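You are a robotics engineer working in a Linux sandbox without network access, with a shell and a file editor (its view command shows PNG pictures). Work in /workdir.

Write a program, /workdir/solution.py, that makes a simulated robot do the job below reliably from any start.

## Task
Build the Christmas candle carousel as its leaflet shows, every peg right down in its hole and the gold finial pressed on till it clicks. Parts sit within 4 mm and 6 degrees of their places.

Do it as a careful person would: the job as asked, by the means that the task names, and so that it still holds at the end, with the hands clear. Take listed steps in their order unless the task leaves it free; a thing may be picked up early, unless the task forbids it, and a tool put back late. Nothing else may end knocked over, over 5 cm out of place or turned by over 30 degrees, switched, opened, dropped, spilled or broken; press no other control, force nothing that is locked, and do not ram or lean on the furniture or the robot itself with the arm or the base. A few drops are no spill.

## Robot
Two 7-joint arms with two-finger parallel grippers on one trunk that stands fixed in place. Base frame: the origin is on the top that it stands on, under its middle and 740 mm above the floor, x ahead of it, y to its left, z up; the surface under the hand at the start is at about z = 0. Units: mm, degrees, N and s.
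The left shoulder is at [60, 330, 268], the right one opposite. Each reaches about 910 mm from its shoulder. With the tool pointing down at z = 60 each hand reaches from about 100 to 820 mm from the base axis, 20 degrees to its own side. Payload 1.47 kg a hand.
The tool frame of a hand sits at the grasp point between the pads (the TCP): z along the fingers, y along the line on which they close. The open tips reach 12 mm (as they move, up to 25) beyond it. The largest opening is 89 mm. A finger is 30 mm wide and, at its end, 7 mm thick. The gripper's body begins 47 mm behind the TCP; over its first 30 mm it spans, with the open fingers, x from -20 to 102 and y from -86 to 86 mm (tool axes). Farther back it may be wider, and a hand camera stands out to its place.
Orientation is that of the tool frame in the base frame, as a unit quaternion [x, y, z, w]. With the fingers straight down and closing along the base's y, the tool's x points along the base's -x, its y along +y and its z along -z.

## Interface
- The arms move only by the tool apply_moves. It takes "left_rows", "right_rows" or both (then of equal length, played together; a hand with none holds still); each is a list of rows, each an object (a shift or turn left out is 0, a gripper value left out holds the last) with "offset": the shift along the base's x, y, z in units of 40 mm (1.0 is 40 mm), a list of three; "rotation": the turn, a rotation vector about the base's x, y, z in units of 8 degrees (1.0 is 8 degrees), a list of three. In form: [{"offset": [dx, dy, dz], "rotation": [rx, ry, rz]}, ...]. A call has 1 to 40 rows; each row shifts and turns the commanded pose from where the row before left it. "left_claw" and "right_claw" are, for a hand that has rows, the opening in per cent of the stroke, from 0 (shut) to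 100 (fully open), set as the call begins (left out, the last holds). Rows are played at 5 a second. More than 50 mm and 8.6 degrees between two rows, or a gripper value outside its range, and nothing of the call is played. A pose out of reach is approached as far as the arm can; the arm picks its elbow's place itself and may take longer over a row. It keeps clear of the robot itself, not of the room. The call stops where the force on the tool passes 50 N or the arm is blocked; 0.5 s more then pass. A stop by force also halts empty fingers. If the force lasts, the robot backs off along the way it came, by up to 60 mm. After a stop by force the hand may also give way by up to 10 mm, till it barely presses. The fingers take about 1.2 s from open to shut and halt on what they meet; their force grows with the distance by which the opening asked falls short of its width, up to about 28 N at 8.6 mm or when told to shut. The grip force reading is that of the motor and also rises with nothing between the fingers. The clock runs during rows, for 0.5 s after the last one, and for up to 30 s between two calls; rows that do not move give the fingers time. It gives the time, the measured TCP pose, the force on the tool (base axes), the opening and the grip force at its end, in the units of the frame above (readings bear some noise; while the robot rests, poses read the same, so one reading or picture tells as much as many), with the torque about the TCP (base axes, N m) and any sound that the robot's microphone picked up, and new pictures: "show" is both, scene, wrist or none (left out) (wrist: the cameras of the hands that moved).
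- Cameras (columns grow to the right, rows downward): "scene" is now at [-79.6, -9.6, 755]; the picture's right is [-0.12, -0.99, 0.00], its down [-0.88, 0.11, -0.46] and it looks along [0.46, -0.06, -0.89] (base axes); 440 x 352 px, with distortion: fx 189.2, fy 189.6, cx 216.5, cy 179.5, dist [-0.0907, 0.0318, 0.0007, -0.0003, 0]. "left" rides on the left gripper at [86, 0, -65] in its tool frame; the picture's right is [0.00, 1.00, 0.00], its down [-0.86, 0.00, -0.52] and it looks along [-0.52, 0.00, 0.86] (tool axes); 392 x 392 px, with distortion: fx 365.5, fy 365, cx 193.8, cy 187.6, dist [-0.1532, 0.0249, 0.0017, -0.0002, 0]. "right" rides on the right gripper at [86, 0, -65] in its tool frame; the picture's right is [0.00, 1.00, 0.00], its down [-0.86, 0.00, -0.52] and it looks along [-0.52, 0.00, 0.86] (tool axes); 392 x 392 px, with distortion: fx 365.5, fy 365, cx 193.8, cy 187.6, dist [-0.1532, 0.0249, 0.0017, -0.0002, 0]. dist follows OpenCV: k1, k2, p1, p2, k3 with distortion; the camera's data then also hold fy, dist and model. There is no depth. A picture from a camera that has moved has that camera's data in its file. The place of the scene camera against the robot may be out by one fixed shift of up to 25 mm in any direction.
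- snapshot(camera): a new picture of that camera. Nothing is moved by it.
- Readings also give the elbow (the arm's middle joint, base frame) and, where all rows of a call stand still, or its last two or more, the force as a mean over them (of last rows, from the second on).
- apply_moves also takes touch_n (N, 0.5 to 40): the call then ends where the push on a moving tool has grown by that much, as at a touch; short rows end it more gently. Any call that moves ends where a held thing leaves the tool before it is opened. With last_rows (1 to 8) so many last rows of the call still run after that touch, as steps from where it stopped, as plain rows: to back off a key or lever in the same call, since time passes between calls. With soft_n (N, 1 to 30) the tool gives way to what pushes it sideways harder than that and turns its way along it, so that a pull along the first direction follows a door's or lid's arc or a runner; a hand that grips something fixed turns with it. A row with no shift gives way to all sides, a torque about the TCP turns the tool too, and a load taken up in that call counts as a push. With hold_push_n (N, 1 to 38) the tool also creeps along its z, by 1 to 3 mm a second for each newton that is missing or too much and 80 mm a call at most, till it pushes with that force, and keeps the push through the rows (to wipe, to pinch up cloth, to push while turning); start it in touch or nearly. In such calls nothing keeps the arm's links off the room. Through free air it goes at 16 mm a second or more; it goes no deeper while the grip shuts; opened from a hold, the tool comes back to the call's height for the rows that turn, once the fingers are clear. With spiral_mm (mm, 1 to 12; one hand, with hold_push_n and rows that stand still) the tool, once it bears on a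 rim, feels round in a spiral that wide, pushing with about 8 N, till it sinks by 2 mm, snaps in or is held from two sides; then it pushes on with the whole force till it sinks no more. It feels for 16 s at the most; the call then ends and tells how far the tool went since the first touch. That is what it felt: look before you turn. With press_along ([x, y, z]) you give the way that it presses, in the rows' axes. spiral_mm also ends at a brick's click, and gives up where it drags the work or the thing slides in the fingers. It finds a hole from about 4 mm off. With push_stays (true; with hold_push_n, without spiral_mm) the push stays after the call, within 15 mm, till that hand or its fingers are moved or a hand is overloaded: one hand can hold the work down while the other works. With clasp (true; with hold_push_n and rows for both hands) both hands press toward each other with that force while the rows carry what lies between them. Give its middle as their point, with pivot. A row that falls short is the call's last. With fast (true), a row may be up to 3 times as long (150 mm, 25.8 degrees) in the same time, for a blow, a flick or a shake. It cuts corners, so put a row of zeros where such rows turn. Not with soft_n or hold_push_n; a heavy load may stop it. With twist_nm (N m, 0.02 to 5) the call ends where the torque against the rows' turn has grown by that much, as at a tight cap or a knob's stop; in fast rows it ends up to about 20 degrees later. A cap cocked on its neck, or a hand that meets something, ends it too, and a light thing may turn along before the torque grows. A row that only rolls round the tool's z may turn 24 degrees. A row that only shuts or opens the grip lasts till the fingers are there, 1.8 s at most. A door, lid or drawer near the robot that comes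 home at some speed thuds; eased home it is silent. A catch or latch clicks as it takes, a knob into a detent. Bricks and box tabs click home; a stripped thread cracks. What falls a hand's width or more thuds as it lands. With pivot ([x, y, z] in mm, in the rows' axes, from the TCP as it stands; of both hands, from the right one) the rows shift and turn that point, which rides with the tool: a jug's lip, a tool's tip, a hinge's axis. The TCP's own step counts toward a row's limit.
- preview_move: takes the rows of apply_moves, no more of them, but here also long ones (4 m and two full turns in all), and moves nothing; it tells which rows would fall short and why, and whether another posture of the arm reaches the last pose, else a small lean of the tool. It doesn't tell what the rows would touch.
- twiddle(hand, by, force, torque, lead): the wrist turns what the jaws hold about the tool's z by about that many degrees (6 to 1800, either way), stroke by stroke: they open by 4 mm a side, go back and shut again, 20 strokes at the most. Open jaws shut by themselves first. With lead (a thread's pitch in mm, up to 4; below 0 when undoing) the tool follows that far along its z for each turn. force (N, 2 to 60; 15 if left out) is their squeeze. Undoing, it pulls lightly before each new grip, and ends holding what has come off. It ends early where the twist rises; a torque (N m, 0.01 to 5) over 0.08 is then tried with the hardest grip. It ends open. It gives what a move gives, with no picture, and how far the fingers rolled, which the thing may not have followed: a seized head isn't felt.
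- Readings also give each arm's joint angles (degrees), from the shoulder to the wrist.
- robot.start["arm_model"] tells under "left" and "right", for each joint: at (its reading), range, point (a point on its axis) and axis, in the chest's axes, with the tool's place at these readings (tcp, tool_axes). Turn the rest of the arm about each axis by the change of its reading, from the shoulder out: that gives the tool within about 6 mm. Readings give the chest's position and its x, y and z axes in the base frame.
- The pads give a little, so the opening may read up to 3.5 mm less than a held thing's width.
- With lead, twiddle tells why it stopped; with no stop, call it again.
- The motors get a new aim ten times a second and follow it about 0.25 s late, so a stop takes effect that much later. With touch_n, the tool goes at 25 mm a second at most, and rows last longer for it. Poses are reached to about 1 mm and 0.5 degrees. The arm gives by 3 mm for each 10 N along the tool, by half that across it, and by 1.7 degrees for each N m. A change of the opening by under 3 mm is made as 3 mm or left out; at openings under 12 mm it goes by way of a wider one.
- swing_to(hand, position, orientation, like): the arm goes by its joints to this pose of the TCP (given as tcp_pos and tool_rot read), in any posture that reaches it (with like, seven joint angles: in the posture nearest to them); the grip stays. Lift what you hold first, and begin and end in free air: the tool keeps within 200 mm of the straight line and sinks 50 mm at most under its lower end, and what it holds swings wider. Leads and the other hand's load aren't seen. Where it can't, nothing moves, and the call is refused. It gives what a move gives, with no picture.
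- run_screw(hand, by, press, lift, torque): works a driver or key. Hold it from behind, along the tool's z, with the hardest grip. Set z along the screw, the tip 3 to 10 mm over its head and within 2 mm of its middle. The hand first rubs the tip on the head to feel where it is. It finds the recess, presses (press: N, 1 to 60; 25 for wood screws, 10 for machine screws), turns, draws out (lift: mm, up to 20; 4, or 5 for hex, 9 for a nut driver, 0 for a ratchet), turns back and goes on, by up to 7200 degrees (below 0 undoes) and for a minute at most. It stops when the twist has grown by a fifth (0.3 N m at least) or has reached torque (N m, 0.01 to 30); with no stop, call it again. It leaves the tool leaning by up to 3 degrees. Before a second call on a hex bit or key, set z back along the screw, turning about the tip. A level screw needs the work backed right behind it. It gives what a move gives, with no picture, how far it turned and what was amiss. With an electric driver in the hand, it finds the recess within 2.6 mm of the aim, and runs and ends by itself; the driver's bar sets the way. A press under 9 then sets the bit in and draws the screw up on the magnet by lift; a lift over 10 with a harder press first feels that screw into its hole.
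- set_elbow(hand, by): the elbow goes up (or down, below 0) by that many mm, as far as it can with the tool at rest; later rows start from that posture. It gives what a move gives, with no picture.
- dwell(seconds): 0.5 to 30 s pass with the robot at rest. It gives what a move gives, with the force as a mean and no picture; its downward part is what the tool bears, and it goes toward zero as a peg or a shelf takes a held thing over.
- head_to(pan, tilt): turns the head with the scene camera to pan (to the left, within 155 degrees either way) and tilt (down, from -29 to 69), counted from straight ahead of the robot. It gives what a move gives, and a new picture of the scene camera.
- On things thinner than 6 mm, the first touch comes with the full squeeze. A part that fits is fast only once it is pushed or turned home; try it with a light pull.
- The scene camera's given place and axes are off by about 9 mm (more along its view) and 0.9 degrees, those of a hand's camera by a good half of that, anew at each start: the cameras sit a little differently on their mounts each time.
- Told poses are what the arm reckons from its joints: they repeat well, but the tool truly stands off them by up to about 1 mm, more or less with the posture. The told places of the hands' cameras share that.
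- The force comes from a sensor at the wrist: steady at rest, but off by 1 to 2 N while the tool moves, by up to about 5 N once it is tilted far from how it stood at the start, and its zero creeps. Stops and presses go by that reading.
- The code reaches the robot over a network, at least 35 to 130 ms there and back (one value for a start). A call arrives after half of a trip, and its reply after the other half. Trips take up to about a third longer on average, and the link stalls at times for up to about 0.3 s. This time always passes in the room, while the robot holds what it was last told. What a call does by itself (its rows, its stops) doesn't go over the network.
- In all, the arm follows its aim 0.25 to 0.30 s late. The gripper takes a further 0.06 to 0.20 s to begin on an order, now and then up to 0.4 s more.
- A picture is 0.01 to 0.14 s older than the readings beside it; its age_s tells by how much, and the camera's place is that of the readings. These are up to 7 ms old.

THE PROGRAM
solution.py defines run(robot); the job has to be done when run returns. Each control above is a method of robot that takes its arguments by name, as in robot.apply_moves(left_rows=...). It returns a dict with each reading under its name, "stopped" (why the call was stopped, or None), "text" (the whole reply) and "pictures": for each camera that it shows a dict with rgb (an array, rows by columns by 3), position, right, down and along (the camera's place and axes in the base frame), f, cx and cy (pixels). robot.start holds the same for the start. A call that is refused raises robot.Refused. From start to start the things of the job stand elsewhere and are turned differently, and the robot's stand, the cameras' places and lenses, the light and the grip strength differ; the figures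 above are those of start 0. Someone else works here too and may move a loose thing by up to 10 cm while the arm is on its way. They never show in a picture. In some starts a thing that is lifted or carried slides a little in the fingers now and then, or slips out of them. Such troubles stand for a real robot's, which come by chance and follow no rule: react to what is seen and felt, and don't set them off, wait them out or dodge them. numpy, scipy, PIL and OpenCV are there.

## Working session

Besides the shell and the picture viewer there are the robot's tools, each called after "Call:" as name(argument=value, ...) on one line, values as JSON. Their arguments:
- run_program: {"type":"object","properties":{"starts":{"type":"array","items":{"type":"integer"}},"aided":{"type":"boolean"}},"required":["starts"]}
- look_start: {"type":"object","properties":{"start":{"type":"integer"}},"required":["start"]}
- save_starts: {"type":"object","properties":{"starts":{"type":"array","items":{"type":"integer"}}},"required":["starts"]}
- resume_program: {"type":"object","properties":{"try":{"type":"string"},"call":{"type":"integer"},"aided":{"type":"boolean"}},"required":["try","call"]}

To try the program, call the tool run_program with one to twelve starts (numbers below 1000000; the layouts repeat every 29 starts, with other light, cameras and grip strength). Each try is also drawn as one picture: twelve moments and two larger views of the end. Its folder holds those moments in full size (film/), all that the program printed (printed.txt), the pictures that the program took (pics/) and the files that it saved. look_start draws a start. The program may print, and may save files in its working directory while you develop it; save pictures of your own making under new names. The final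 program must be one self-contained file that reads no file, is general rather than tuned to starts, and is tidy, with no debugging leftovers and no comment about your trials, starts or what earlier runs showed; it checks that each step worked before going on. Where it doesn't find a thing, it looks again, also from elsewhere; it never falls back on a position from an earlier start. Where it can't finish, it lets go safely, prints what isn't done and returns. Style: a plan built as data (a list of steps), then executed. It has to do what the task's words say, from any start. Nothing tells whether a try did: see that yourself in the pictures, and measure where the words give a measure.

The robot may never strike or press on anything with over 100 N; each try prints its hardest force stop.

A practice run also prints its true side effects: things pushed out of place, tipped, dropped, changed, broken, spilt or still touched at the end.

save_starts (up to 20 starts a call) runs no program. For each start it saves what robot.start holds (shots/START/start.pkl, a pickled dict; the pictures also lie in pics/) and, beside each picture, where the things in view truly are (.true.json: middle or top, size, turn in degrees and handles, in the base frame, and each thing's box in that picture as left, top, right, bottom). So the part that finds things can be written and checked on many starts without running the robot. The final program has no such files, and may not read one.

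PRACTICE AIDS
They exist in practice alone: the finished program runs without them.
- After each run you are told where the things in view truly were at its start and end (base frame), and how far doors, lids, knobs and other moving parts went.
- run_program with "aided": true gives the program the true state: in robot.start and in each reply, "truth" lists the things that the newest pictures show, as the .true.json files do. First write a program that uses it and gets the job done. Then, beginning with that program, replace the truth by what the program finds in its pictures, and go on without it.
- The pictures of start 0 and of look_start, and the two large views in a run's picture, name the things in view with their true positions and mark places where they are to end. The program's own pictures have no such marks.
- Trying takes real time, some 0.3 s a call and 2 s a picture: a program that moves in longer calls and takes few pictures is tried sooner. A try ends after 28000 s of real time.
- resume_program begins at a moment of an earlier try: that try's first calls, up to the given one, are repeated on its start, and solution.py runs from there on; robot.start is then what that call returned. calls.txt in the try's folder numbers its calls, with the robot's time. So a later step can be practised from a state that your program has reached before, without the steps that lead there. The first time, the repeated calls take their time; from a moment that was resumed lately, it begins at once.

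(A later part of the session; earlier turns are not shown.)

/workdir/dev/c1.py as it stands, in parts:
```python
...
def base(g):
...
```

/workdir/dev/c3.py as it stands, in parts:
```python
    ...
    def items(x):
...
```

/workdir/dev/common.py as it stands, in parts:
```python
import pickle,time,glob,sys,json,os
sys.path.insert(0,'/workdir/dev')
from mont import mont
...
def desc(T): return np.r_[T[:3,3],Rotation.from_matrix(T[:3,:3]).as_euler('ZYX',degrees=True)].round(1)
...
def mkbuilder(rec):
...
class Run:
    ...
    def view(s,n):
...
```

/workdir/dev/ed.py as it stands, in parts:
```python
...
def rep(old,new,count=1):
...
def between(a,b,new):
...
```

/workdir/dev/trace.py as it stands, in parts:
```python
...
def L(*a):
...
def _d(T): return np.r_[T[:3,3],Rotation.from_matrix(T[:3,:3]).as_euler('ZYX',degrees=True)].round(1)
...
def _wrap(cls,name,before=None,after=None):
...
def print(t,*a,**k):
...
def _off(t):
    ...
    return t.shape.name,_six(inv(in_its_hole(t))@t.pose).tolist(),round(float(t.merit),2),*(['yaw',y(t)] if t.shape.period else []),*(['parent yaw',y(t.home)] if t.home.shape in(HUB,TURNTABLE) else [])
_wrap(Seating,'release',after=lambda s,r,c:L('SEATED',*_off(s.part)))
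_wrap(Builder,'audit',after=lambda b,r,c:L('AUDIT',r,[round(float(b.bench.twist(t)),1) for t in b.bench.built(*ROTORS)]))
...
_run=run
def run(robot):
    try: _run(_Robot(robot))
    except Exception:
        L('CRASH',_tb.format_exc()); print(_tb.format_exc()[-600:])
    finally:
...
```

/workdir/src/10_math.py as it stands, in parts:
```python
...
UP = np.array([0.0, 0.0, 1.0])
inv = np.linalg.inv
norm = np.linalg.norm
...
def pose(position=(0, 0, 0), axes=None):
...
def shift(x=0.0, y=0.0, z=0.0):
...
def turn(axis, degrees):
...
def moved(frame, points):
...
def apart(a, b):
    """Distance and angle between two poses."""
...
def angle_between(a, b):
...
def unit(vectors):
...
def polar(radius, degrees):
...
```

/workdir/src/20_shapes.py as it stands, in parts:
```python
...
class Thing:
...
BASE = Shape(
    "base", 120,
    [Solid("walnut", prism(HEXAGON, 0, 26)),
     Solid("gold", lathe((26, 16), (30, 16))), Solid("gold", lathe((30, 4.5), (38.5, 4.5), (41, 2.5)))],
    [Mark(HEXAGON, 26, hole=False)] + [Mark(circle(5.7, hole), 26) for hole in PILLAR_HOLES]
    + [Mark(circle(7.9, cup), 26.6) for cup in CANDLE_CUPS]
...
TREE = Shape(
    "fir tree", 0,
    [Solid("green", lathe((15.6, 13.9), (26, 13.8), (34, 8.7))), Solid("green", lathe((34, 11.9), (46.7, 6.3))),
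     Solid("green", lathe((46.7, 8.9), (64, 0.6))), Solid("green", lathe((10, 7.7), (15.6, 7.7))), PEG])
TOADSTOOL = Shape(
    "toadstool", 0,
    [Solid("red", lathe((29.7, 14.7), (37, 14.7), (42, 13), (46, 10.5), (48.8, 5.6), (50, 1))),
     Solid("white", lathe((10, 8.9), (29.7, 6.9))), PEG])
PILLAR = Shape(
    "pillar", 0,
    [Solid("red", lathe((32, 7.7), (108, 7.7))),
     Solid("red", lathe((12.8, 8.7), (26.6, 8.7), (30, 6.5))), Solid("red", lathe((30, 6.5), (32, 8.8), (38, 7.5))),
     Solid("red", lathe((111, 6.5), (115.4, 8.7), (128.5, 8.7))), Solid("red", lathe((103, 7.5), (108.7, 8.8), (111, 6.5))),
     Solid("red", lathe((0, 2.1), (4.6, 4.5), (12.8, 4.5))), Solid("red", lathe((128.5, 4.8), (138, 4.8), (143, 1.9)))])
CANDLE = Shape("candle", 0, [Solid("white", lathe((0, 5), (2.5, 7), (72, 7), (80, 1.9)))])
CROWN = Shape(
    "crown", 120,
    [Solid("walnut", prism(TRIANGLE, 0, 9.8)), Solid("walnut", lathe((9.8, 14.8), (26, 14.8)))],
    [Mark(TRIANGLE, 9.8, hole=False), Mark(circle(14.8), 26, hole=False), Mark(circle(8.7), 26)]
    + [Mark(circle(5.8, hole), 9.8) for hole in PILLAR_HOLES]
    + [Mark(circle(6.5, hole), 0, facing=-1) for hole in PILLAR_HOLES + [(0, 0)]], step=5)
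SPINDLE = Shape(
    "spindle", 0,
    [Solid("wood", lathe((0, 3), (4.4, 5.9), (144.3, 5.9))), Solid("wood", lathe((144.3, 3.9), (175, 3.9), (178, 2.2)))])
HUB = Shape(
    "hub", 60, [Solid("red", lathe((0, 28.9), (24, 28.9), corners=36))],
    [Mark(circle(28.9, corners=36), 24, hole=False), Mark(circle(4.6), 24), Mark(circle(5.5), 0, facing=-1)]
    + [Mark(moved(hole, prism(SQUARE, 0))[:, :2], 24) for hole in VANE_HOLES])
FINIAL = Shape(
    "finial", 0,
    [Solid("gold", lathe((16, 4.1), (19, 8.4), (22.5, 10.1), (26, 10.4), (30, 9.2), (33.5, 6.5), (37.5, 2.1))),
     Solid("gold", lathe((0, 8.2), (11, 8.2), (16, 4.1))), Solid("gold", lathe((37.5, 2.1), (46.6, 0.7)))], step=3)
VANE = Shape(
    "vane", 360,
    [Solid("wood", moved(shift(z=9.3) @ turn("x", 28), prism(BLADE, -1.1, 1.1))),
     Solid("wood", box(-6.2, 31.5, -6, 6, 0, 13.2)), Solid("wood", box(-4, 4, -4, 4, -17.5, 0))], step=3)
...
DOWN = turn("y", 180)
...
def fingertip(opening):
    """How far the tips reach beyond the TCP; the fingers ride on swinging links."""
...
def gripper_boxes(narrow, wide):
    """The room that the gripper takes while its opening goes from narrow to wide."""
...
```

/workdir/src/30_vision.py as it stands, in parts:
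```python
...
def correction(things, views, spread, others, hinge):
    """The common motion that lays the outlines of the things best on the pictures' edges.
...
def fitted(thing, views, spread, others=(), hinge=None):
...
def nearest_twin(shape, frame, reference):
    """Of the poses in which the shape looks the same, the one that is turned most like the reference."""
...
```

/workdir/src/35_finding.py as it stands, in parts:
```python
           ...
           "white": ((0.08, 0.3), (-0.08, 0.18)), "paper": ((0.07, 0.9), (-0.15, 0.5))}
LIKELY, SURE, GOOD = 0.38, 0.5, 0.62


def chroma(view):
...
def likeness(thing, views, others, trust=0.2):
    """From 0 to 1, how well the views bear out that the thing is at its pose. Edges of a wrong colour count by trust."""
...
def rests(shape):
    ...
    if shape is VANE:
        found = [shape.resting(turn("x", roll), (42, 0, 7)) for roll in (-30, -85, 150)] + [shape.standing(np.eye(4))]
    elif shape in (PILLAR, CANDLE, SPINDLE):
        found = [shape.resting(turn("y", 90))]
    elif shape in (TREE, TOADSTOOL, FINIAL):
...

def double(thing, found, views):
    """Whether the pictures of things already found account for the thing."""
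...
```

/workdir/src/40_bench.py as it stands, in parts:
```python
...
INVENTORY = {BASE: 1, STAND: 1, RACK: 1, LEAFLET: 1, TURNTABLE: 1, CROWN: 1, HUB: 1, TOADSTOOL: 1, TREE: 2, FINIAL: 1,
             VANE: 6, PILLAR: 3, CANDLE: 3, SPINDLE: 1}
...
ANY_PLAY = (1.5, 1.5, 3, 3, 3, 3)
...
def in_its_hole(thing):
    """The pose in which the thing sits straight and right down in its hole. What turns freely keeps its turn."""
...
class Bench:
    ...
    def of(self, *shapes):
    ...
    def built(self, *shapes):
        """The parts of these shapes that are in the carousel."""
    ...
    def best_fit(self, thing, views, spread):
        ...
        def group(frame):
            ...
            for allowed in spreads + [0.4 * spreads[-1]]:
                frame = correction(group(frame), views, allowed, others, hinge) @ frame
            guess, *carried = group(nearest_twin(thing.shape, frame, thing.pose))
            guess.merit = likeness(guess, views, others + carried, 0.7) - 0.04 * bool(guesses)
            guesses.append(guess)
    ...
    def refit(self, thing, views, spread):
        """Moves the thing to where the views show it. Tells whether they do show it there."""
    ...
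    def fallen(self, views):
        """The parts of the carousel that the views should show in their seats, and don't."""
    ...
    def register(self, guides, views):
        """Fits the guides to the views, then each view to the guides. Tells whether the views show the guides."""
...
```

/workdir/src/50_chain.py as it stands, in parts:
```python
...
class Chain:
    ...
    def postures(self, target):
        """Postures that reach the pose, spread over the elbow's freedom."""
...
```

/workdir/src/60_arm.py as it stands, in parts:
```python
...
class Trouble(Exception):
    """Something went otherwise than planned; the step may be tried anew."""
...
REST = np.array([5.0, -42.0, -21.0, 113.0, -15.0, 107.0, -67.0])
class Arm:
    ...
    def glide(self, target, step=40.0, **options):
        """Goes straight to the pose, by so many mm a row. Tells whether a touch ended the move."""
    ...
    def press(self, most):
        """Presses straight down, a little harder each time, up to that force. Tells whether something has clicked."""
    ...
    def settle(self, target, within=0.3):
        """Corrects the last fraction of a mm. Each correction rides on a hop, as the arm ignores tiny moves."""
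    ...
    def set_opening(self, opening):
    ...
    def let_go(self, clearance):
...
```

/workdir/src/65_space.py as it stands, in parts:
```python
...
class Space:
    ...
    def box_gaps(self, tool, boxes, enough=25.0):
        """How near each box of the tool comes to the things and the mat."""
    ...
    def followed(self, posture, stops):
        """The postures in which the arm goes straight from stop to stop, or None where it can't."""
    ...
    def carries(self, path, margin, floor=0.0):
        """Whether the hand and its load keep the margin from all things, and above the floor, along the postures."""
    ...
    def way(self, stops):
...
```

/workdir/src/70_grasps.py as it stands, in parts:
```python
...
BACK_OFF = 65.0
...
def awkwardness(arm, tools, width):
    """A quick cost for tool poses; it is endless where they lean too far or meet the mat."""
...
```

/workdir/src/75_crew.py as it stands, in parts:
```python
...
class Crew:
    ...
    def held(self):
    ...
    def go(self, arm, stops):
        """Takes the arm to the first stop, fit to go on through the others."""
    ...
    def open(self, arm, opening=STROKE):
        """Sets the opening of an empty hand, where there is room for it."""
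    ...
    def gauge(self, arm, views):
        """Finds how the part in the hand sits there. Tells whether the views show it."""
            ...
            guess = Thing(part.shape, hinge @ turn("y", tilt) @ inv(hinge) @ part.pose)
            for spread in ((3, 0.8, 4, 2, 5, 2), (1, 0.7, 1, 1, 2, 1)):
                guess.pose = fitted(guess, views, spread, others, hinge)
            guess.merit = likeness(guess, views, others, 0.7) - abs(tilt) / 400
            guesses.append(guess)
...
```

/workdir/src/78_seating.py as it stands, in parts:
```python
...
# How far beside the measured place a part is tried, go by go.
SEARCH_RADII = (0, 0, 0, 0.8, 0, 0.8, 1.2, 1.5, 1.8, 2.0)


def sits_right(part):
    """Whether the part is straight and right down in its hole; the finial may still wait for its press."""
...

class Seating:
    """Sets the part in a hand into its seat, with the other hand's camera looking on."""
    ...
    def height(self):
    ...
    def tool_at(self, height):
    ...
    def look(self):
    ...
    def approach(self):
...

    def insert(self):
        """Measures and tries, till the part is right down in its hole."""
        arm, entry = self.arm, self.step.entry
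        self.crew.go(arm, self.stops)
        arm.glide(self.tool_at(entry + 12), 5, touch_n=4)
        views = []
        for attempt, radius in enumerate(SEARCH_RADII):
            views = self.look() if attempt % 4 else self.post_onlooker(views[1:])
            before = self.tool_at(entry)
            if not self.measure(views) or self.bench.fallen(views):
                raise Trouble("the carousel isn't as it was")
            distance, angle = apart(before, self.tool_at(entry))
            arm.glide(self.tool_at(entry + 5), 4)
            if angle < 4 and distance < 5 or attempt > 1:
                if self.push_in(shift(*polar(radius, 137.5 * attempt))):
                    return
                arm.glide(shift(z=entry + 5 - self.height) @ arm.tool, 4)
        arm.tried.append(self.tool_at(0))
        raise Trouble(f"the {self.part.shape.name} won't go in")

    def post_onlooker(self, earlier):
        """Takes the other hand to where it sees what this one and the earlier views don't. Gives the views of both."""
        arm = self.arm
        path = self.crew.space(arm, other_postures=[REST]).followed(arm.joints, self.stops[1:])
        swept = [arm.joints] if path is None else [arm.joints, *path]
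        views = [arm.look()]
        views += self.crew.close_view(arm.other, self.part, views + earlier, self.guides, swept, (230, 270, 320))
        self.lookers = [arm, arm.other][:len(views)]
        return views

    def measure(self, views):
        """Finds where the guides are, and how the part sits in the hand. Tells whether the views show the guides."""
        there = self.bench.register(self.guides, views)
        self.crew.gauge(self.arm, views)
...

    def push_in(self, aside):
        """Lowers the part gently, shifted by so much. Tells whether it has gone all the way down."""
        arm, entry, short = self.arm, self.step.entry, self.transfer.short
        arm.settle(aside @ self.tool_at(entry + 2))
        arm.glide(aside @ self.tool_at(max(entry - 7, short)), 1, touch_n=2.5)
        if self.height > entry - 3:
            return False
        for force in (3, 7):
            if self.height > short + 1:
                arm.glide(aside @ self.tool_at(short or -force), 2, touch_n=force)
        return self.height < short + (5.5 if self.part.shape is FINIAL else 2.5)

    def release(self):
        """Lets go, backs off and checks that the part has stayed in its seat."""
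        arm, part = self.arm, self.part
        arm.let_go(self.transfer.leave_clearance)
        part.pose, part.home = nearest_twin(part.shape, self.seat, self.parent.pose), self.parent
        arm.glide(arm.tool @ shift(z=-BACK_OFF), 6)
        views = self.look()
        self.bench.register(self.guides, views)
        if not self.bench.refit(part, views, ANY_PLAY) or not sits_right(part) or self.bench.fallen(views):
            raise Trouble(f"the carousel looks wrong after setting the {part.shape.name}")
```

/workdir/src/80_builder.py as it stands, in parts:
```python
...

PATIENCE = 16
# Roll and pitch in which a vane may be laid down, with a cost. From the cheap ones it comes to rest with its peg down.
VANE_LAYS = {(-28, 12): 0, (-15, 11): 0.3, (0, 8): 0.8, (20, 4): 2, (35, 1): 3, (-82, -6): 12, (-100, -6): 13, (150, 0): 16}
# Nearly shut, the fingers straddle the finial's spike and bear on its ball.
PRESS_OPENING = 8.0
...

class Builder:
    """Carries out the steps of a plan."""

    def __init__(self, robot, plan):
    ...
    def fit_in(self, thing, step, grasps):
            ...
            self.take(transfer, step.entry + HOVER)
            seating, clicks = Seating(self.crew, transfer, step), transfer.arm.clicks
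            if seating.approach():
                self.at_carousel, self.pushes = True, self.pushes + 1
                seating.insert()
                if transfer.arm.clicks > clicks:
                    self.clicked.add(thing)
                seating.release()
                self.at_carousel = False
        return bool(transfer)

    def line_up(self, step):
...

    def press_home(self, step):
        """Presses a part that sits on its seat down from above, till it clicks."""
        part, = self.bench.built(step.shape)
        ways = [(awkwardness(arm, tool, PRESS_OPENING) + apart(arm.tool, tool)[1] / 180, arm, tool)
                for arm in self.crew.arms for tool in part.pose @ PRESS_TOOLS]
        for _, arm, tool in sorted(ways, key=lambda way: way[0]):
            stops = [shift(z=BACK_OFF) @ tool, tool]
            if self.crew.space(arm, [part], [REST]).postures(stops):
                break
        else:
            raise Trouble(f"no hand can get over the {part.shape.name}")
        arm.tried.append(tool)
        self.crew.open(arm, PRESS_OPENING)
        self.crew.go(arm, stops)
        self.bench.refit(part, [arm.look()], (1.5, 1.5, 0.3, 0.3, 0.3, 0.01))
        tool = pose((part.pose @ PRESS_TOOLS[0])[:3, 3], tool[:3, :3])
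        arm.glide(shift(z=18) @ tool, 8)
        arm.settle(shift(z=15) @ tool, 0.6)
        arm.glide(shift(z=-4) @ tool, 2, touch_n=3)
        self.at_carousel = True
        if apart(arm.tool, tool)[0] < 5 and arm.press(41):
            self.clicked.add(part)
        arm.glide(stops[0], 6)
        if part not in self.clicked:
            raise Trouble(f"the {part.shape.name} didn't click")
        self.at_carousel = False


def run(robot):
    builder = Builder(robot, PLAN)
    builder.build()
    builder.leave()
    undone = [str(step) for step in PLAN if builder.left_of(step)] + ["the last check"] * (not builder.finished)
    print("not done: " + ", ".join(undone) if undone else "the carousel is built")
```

```bash
cd /workdir && cat > tmp/p12.py <<'E'
import sys; sys.path.insert(0,'/workdir/dev')
from ed import *
# rods along their axis
rep('''    elif shape in (PILLAR, CANDLE, SPINDLE):
        found = [shape.resting''','''    elif shape in RODS:
        found = [shape.resting''')
rep('''LIKELY, SURE, GOOD = 0.38, 0.5, 0.62
''','''LIKELY, SURE, GOOD = 0.38, 0.5, 0.62
RODS = (PILLAR, CANDLE, SPINDLE)
''')
rep('''def double(thing, found, views):''','''def slid_along(thing, views, others):
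    """The thing's pose. A rod's is slid to where its ends fit best, which its long edges don't tell."""
    if thing.shape not in RODS:
        return thing.pose
    merits = {by: likeness(Thing(thing.shape, thing.pose @ shift(z=by)), views, others, 0.7) for by in range(-36, 37, 3)}
    return thing.pose @ shift(z=max(merits, key=lambda by: merits[by] - 0.012 * abs(by) ** 0.5))


def double(thing, found, views):''')
rep('''            for spread in ((3, 0.8, 4, 2, 5, 2), (1, 0.7, 1, 1, 2, 1)):
                guess.pose = fitted(guess, views, spread, others, hinge)
''','''            guess.pose = fitted(guess, views, (3, 0.8, 4, 2, 5, 2), others, hinge)
            guess.pose = slid_along(guess, views, others)
            guess.pose = fitted(guess, views, (1, 0.7, 1, 1, 2, 1), others, hinge)
''')
rep('''                frame = correction(group(frame), views, allowed, others, hinge) @ frame
''','''                frame = correction(group(frame), views, allowed, others, hinge) @ frame
                frame = frame if thing.home else slid_along(Thing(thing.shape, frame), views, others)
''')
# seating
between('def sits_right(part):','class Seating:','''def off_its_hole(part):
    return inv(in_its_hole(part)) @ part.pose


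def sits_right(part):
    """Whether the part is straight and right down in its hole; the finial may still wait for its press."""
    off = off_its_hole(part)
    return norm(off[:3, 3]) < (5.5 if part.shape is FINIAL else 3.5) and angle_between(off[:3, 2], UP) < 5.5


''')
between('    def insert(self):','    def post_onlooker','''    def insert(self):
        """Measures and tries, till the part is down in its hole."""
        arm, entry = self.arm, self.step.entry
        self.crew.go(arm, self.stops)
        self.lower_to(entry + 12)
        views, caught = [], None
        for attempt, radius in enumerate(SEARCH_RADII):
            views = self.look() if attempt % 4 else self.post_onlooker(views[1:])
            before = self.tool_at(entry)
            there = self.measure(views)
            if caught is not None and not there:
                # The part has lifted its parent; both are set down again.
                arm.glide(caught, 2, touch_n=7)
                return
            if not there or self.bench.fallen(views):
                raise Trouble("the carousel isn't as it was")
            (distance, angle), caught = apart(before, self.tool_at(entry)), None
            if self.lower_to(entry + 5) and (angle < 4 and distance < 5 or attempt > 1):
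                if self.push_in(shift(*polar(radius, 137.5 * attempt))):
                    return
                caught = arm.tool if self.height < entry - 3 else None
                arm.glide(shift(z=entry + 5 - self.height) @ arm.tool, 4)
        arm.tried.append(self.tool_at(0))
        raise Trouble(f"the {self.part.shape.name} won't go in")

    def lower_to(self, height):
        """Takes the part to a height over its seat, or backs off from what it meets. Tells whether the way was free."""
        touched = self.arm.glide(self.tool_at(height), 4, touch_n=4)
        if touched:
            self.arm.glide(shift(z=8) @ self.arm.tool, 4)
        return not touched

''')
between('    def push_in(self, aside):',None,'''    def push_in(self, aside):
        """Lowers the part gently, shifted by so much. Tells whether it has gone deep enough to be let go."""
        arm, entry, short = self.arm, self.step.entry, self.transfer.short
        arm.settle(aside @ self.tool_at(entry + 2))
        arm.glide(aside @ self.tool_at(max(entry - 7, short)), 1, touch_n=2.5)
        if self.height > entry - 3:
            return False
        for force in (3, 7):
            if self.height > short + 1:
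                arm.glide(aside @ self.tool_at(short or -force), 2, touch_n=force)
        return self.height < short + LET_GO_BELOW.get(self.part.shape, 2.5)

    def release(self):
        """Lets go and backs off."""
        arm, part = self.arm, self.part
        arm.let_go(self.transfer.leave_clearance)
        part.pose, part.home = nearest_twin(part.shape, self.seat, self.parent.pose), self.parent
        arm.glide(arm.tool @ shift(z=-BACK_OFF), 6)

    def looks_right(self):
        """Whether the part is seen in its seat, and the rest of the carousel as it was."""
        views = self.look()
        self.bench.register(self.guides, views)
        return self.bench.refit(self.part, views, ANY_PLAY) and sits_right(self.part) and not self.bench.fallen(views)
''')
rep('''SEARCH_RADII = (0, 0, 0, 0.8, 0, 0.8, 1.2, 1.5, 1.8, 2.0)
''','''SEARCH_RADII = (0, 0, 0, 0.8, 0, 0.8, 1.2, 1.5, 1.8, 2.0)
# These are pressed down afterwards, from such a height. A wedged vane that was drawn back would take the hub along.
LET_GO_BELOW = {FINIAL: 5.5, VANE: 10.0}
''')
between('# Nearly shut, the fingers straddle','\n\nclass Builder','''# Where the fingertips press on a part, their opening, and the most force. They straddle the finial's spike.
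PRESSES = {FINIAL: ((0, 0, 36), 8, 41), VANE: ((11, 0, 13), 0, 5)}
''')
rep('''            seating, clicks = Seating(self.crew, transfer, step), transfer.arm.clicks
            if seating.approach():
                self.at_carousel, self.pushes = True, self.pushes + 1
                seating.insert()
                if transfer.arm.clicks > clicks:
                    self.clicked.add(thing)
                seating.release()
                self.at_carousel = False
        return bool(transfer)
''','''            seating = Seating(self.crew, transfer, step)
            if seating.approach():
                self.seat(seating)
        return bool(transfer)

    def seat(self, seating):
        """Sets a part in and checks it. A vane doesn't sink by its weight, so one that stands proud is pressed down."""
        part, clicks = seating.part, seating.arm.clicks
        self.at_carousel, self.pushes = True, self.pushes + 1
        seating.insert()
        felt = seating.height
        if seating.arm.clicks > clicks:
            self.clicked.add(part)
        seating.release()
        right = seating.looks_right()
        if part.shape is VANE and max(felt, off_its_hole(part)[2, 3]) > PROUD:
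            self.press_on(part)
            right = seating.looks_right()
        if not right:
            raise Trouble(f"the carousel looks wrong after setting the {part.shape.name}")
        self.at_carousel = False
''')
rep('''PATIENCE = 16
''','''PATIENCE = 16
PROUD = 1.4
''')
between('    def press_home(self, step):','\n\ndef run(robot)','''    def press_home(self, step):
        part, = self.bench.built(step.shape)
        self.at_carousel = True
        if not self.press_on(part):
            raise Trouble(f"the {part.shape.name} didn't click")
        self.at_carousel = False

    def presser(self, part):
        """The arm and the tool pose that are handiest for pressing on a part."""
        (spot, opening, _), ways = PRESSES[part.shape], []
        for arm in self.crew.arms:
            space = self.crew.space(arm, [part], [REST])
            for spin in range(0, 360, 30):
                tool = part.pose @ shift(*spot) @ turn("z", spin) @ DOWN @ shift(z=-fingertip(opening))
                gap = space.box_gaps(tool, gripper_boxes(opening, opening), 5).min()
                if gap > 2:
                    ways.append((awkwardness(arm, tool, opening) + apart(arm.tool, tool)[1] / 180 - gap / 2, space, tool))
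        for _, space, tool in sorted(ways, key=lambda way: way[0]):
            if space.postures([shift(z=BACK_OFF) @ tool, tool]):
                return space.arm, tool
        raise Trouble(f"no hand can get over the {part.shape.name}")

    def press_on(self, part):
        """Presses a part that sits on its seat down from above. Tells whether it has clicked."""
        (spot, opening, force), (arm, tool) = PRESSES[part.shape], self.presser(part)
        arm.tried.append(tool)
        self.crew.open(arm, opening)
        self.crew.go(arm, [shift(z=BACK_OFF) @ tool, tool])
        planned = part.pose
        self.bench.refit(part, [arm.look()], (1.5, 1.5, 0.3, 0.3, 0.3, 0.01))
        tool = shift(*moved(part.pose, spot) - moved(planned, spot)) @ tool
        arm.glide(shift(z=18) @ tool, 8)
        arm.settle(shift(z=15) @ tool, 0.6)
        arm.glide(shift(z=-4) @ tool, 2, touch_n=3)
        if apart(arm.tool, tool)[0] < LET_GO_BELOW[part.shape] and arm.press(force):
            self.clicked.add(part)
        arm.glide(shift(z=BACK_OFF) @ tool, 6)
        return part in self.clicked
''')
rep("_wrap(Seating,'release',after=lambda s,r,c:L('SEATED',*_off(s.part)))","_wrap(Seating,'looks_right',after=lambda s,r,c:L('SEATED' if r else 'WRONG',*_off(s.part)))")
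E
python3 tmp/p12.py; sed -n 55,58p src/10_math.py; grep -n "def fingertip" -A5 src/20_shapes.py
cat > dev/inject.py <<'E'

# ---- dev fault injection: drops parts by opening the fingers, and forces presses on vanes
_rng=np.random.default_rng(); _todo={}
def _drop(arm):
    L('INJECT drop',arm.held.shape.name,_d(arm.held.pose)); h,arm.held=arm.held,None
    arm.set_opening(arm.opening+16); arm.held=h; arm.set_opening(0)
def _tk(b,r,c,t,lift):
    if c and _todo.get(t.thing.shape):
        _todo[t.thing.shape]-=1
        if not _todo[t.thing.shape]:
            arm=t.arm; sp=b.crew.space(arm); base=b.bench.of(BASE)[0]
            d=unit((base.centre-t.thing.centre)*(1,1,0))*_rng.choice([0,30,60,100])
            for up in (10,40,70,100):
                p=sp.followed(arm.joints,[shift(z=up)@arm.tool,shift(*d[:2],up)@arm.tool])
                if p is not None and sp.carries(p,6):
                    arm.glide(shift(z=up)@arm.tool); arm.glide(shift(*d[:2],0)@arm.tool); break
            _drop(arm)
_wrap(Builder,'take',lambda b,t,l:not t.arm.held,_tk)
def _pick(b,r,c,*a):
    for s in _rng.choice([PILLAR,PILLAR,CANDLE,CANDLE,SPINDLE],1).tolist()+_rng.choice([TREE,TOADSTOOL,FINIAL,HUB,CROWN],1).tolist(): _todo[s]=int(_rng.integers(INVENTORY[s]))+1
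    L('INJECT',{s.name:n for s,n in _todo.items()})
_wrap(Builder,'__init__',after=_pick)
def _pr(b,s):
    global PROUD
    PROUD=-9 if _rng.random()<.3 else 1.4
_wrap(Builder,'seat',_pr)
E
./mk.sh dev/trace.py dev/inject.py; cd dev; cat > t33.py <<'E'
from common import *
R=Run('021_start34')
for st in R.states[-8:]:
    b=mkbuilder(st); 
    for v in b.bench.built(VANE)[-1:]+b.bench.built(FINIAL)*(not b.bench.built(VANE)):
        arm,tool=b.presser(v); print(v.shape.name,arm.hand,desc(inv(v.pose)@tool), b.crew.space(arm,[v],[REST]).box_gaps(tool,gripper_boxes(0,0)).min())
R=Run('021_start40')
for ns in ([178],[183,184],[187,188],[93,94]):
    vs=[R.view(n) for n in ns]; b=vs[-1].b; a=[a for a in b.crew.arms if a.held][0]; p=a.held.pose; t0=time.time(); b.crew.gauge(a,vs); print(ns,desc(inv(p)@a.held.pose),a.held.merit,time.time()-t0)
E
python3 t33.py
```

```text
def moved(frame, points):
    return np.asarray(points, float) @ frame[:3, :3].T + frame[:3, 3]


232:def fingertip(opening):
233-    """How far the tips reach beyond the TCP; the fingers ride on swinging links."""
234-    return np.sqrt(55 ** 2 - (opening / 2 - 10) ** 2) - 30
235-
236-
237-def finger_boxes(opening):
2828 solution.py
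finial left [   0.     0.    60.7 -150.     0.  -180. ] 25.0
vane left [ 11.    0.   37.1  -0.    0.  180. ] 6.726101171452939
vane left [ 11.   -0.   37.1  -0.    0.  180. ] 6.735942427329263
vane left [ 11.   -0.   37.1  -0.    0.  180. ] 6.054533501311132
vane left [ 11.   -0.   37.1  -0.    0.  180. ] 6.949134862836729
vane left [ 11.    0.   37.1  -0.    0.  180. ] 5.240145265959116
vane left [ 11.    0.   37.1  60.    0.  180. ] 5.0242080559029
vane left [ 11.    0.   37.1  30.    0.  180. ] 5.73673336025758
[178] [-3.5 -0.7 24.2 -0.   2.3 -0.1] 0.9228842876462752 0.15732836723327637
[183, 184] [ 0.2 -0.6 20.7 -0.   0.6 -0.8] 0.8004565693043094 0.3844892978668213
[187, 188] [ 1.4  0.3 22.9 -0.  -0.8  0.4] 0.8087611425896529 0.39241957664489746
[93, 94] [ 1.6  1.5 -0.1 -0.  -0.3  0.3] 0.7407080329672641 0.295025110244751
```

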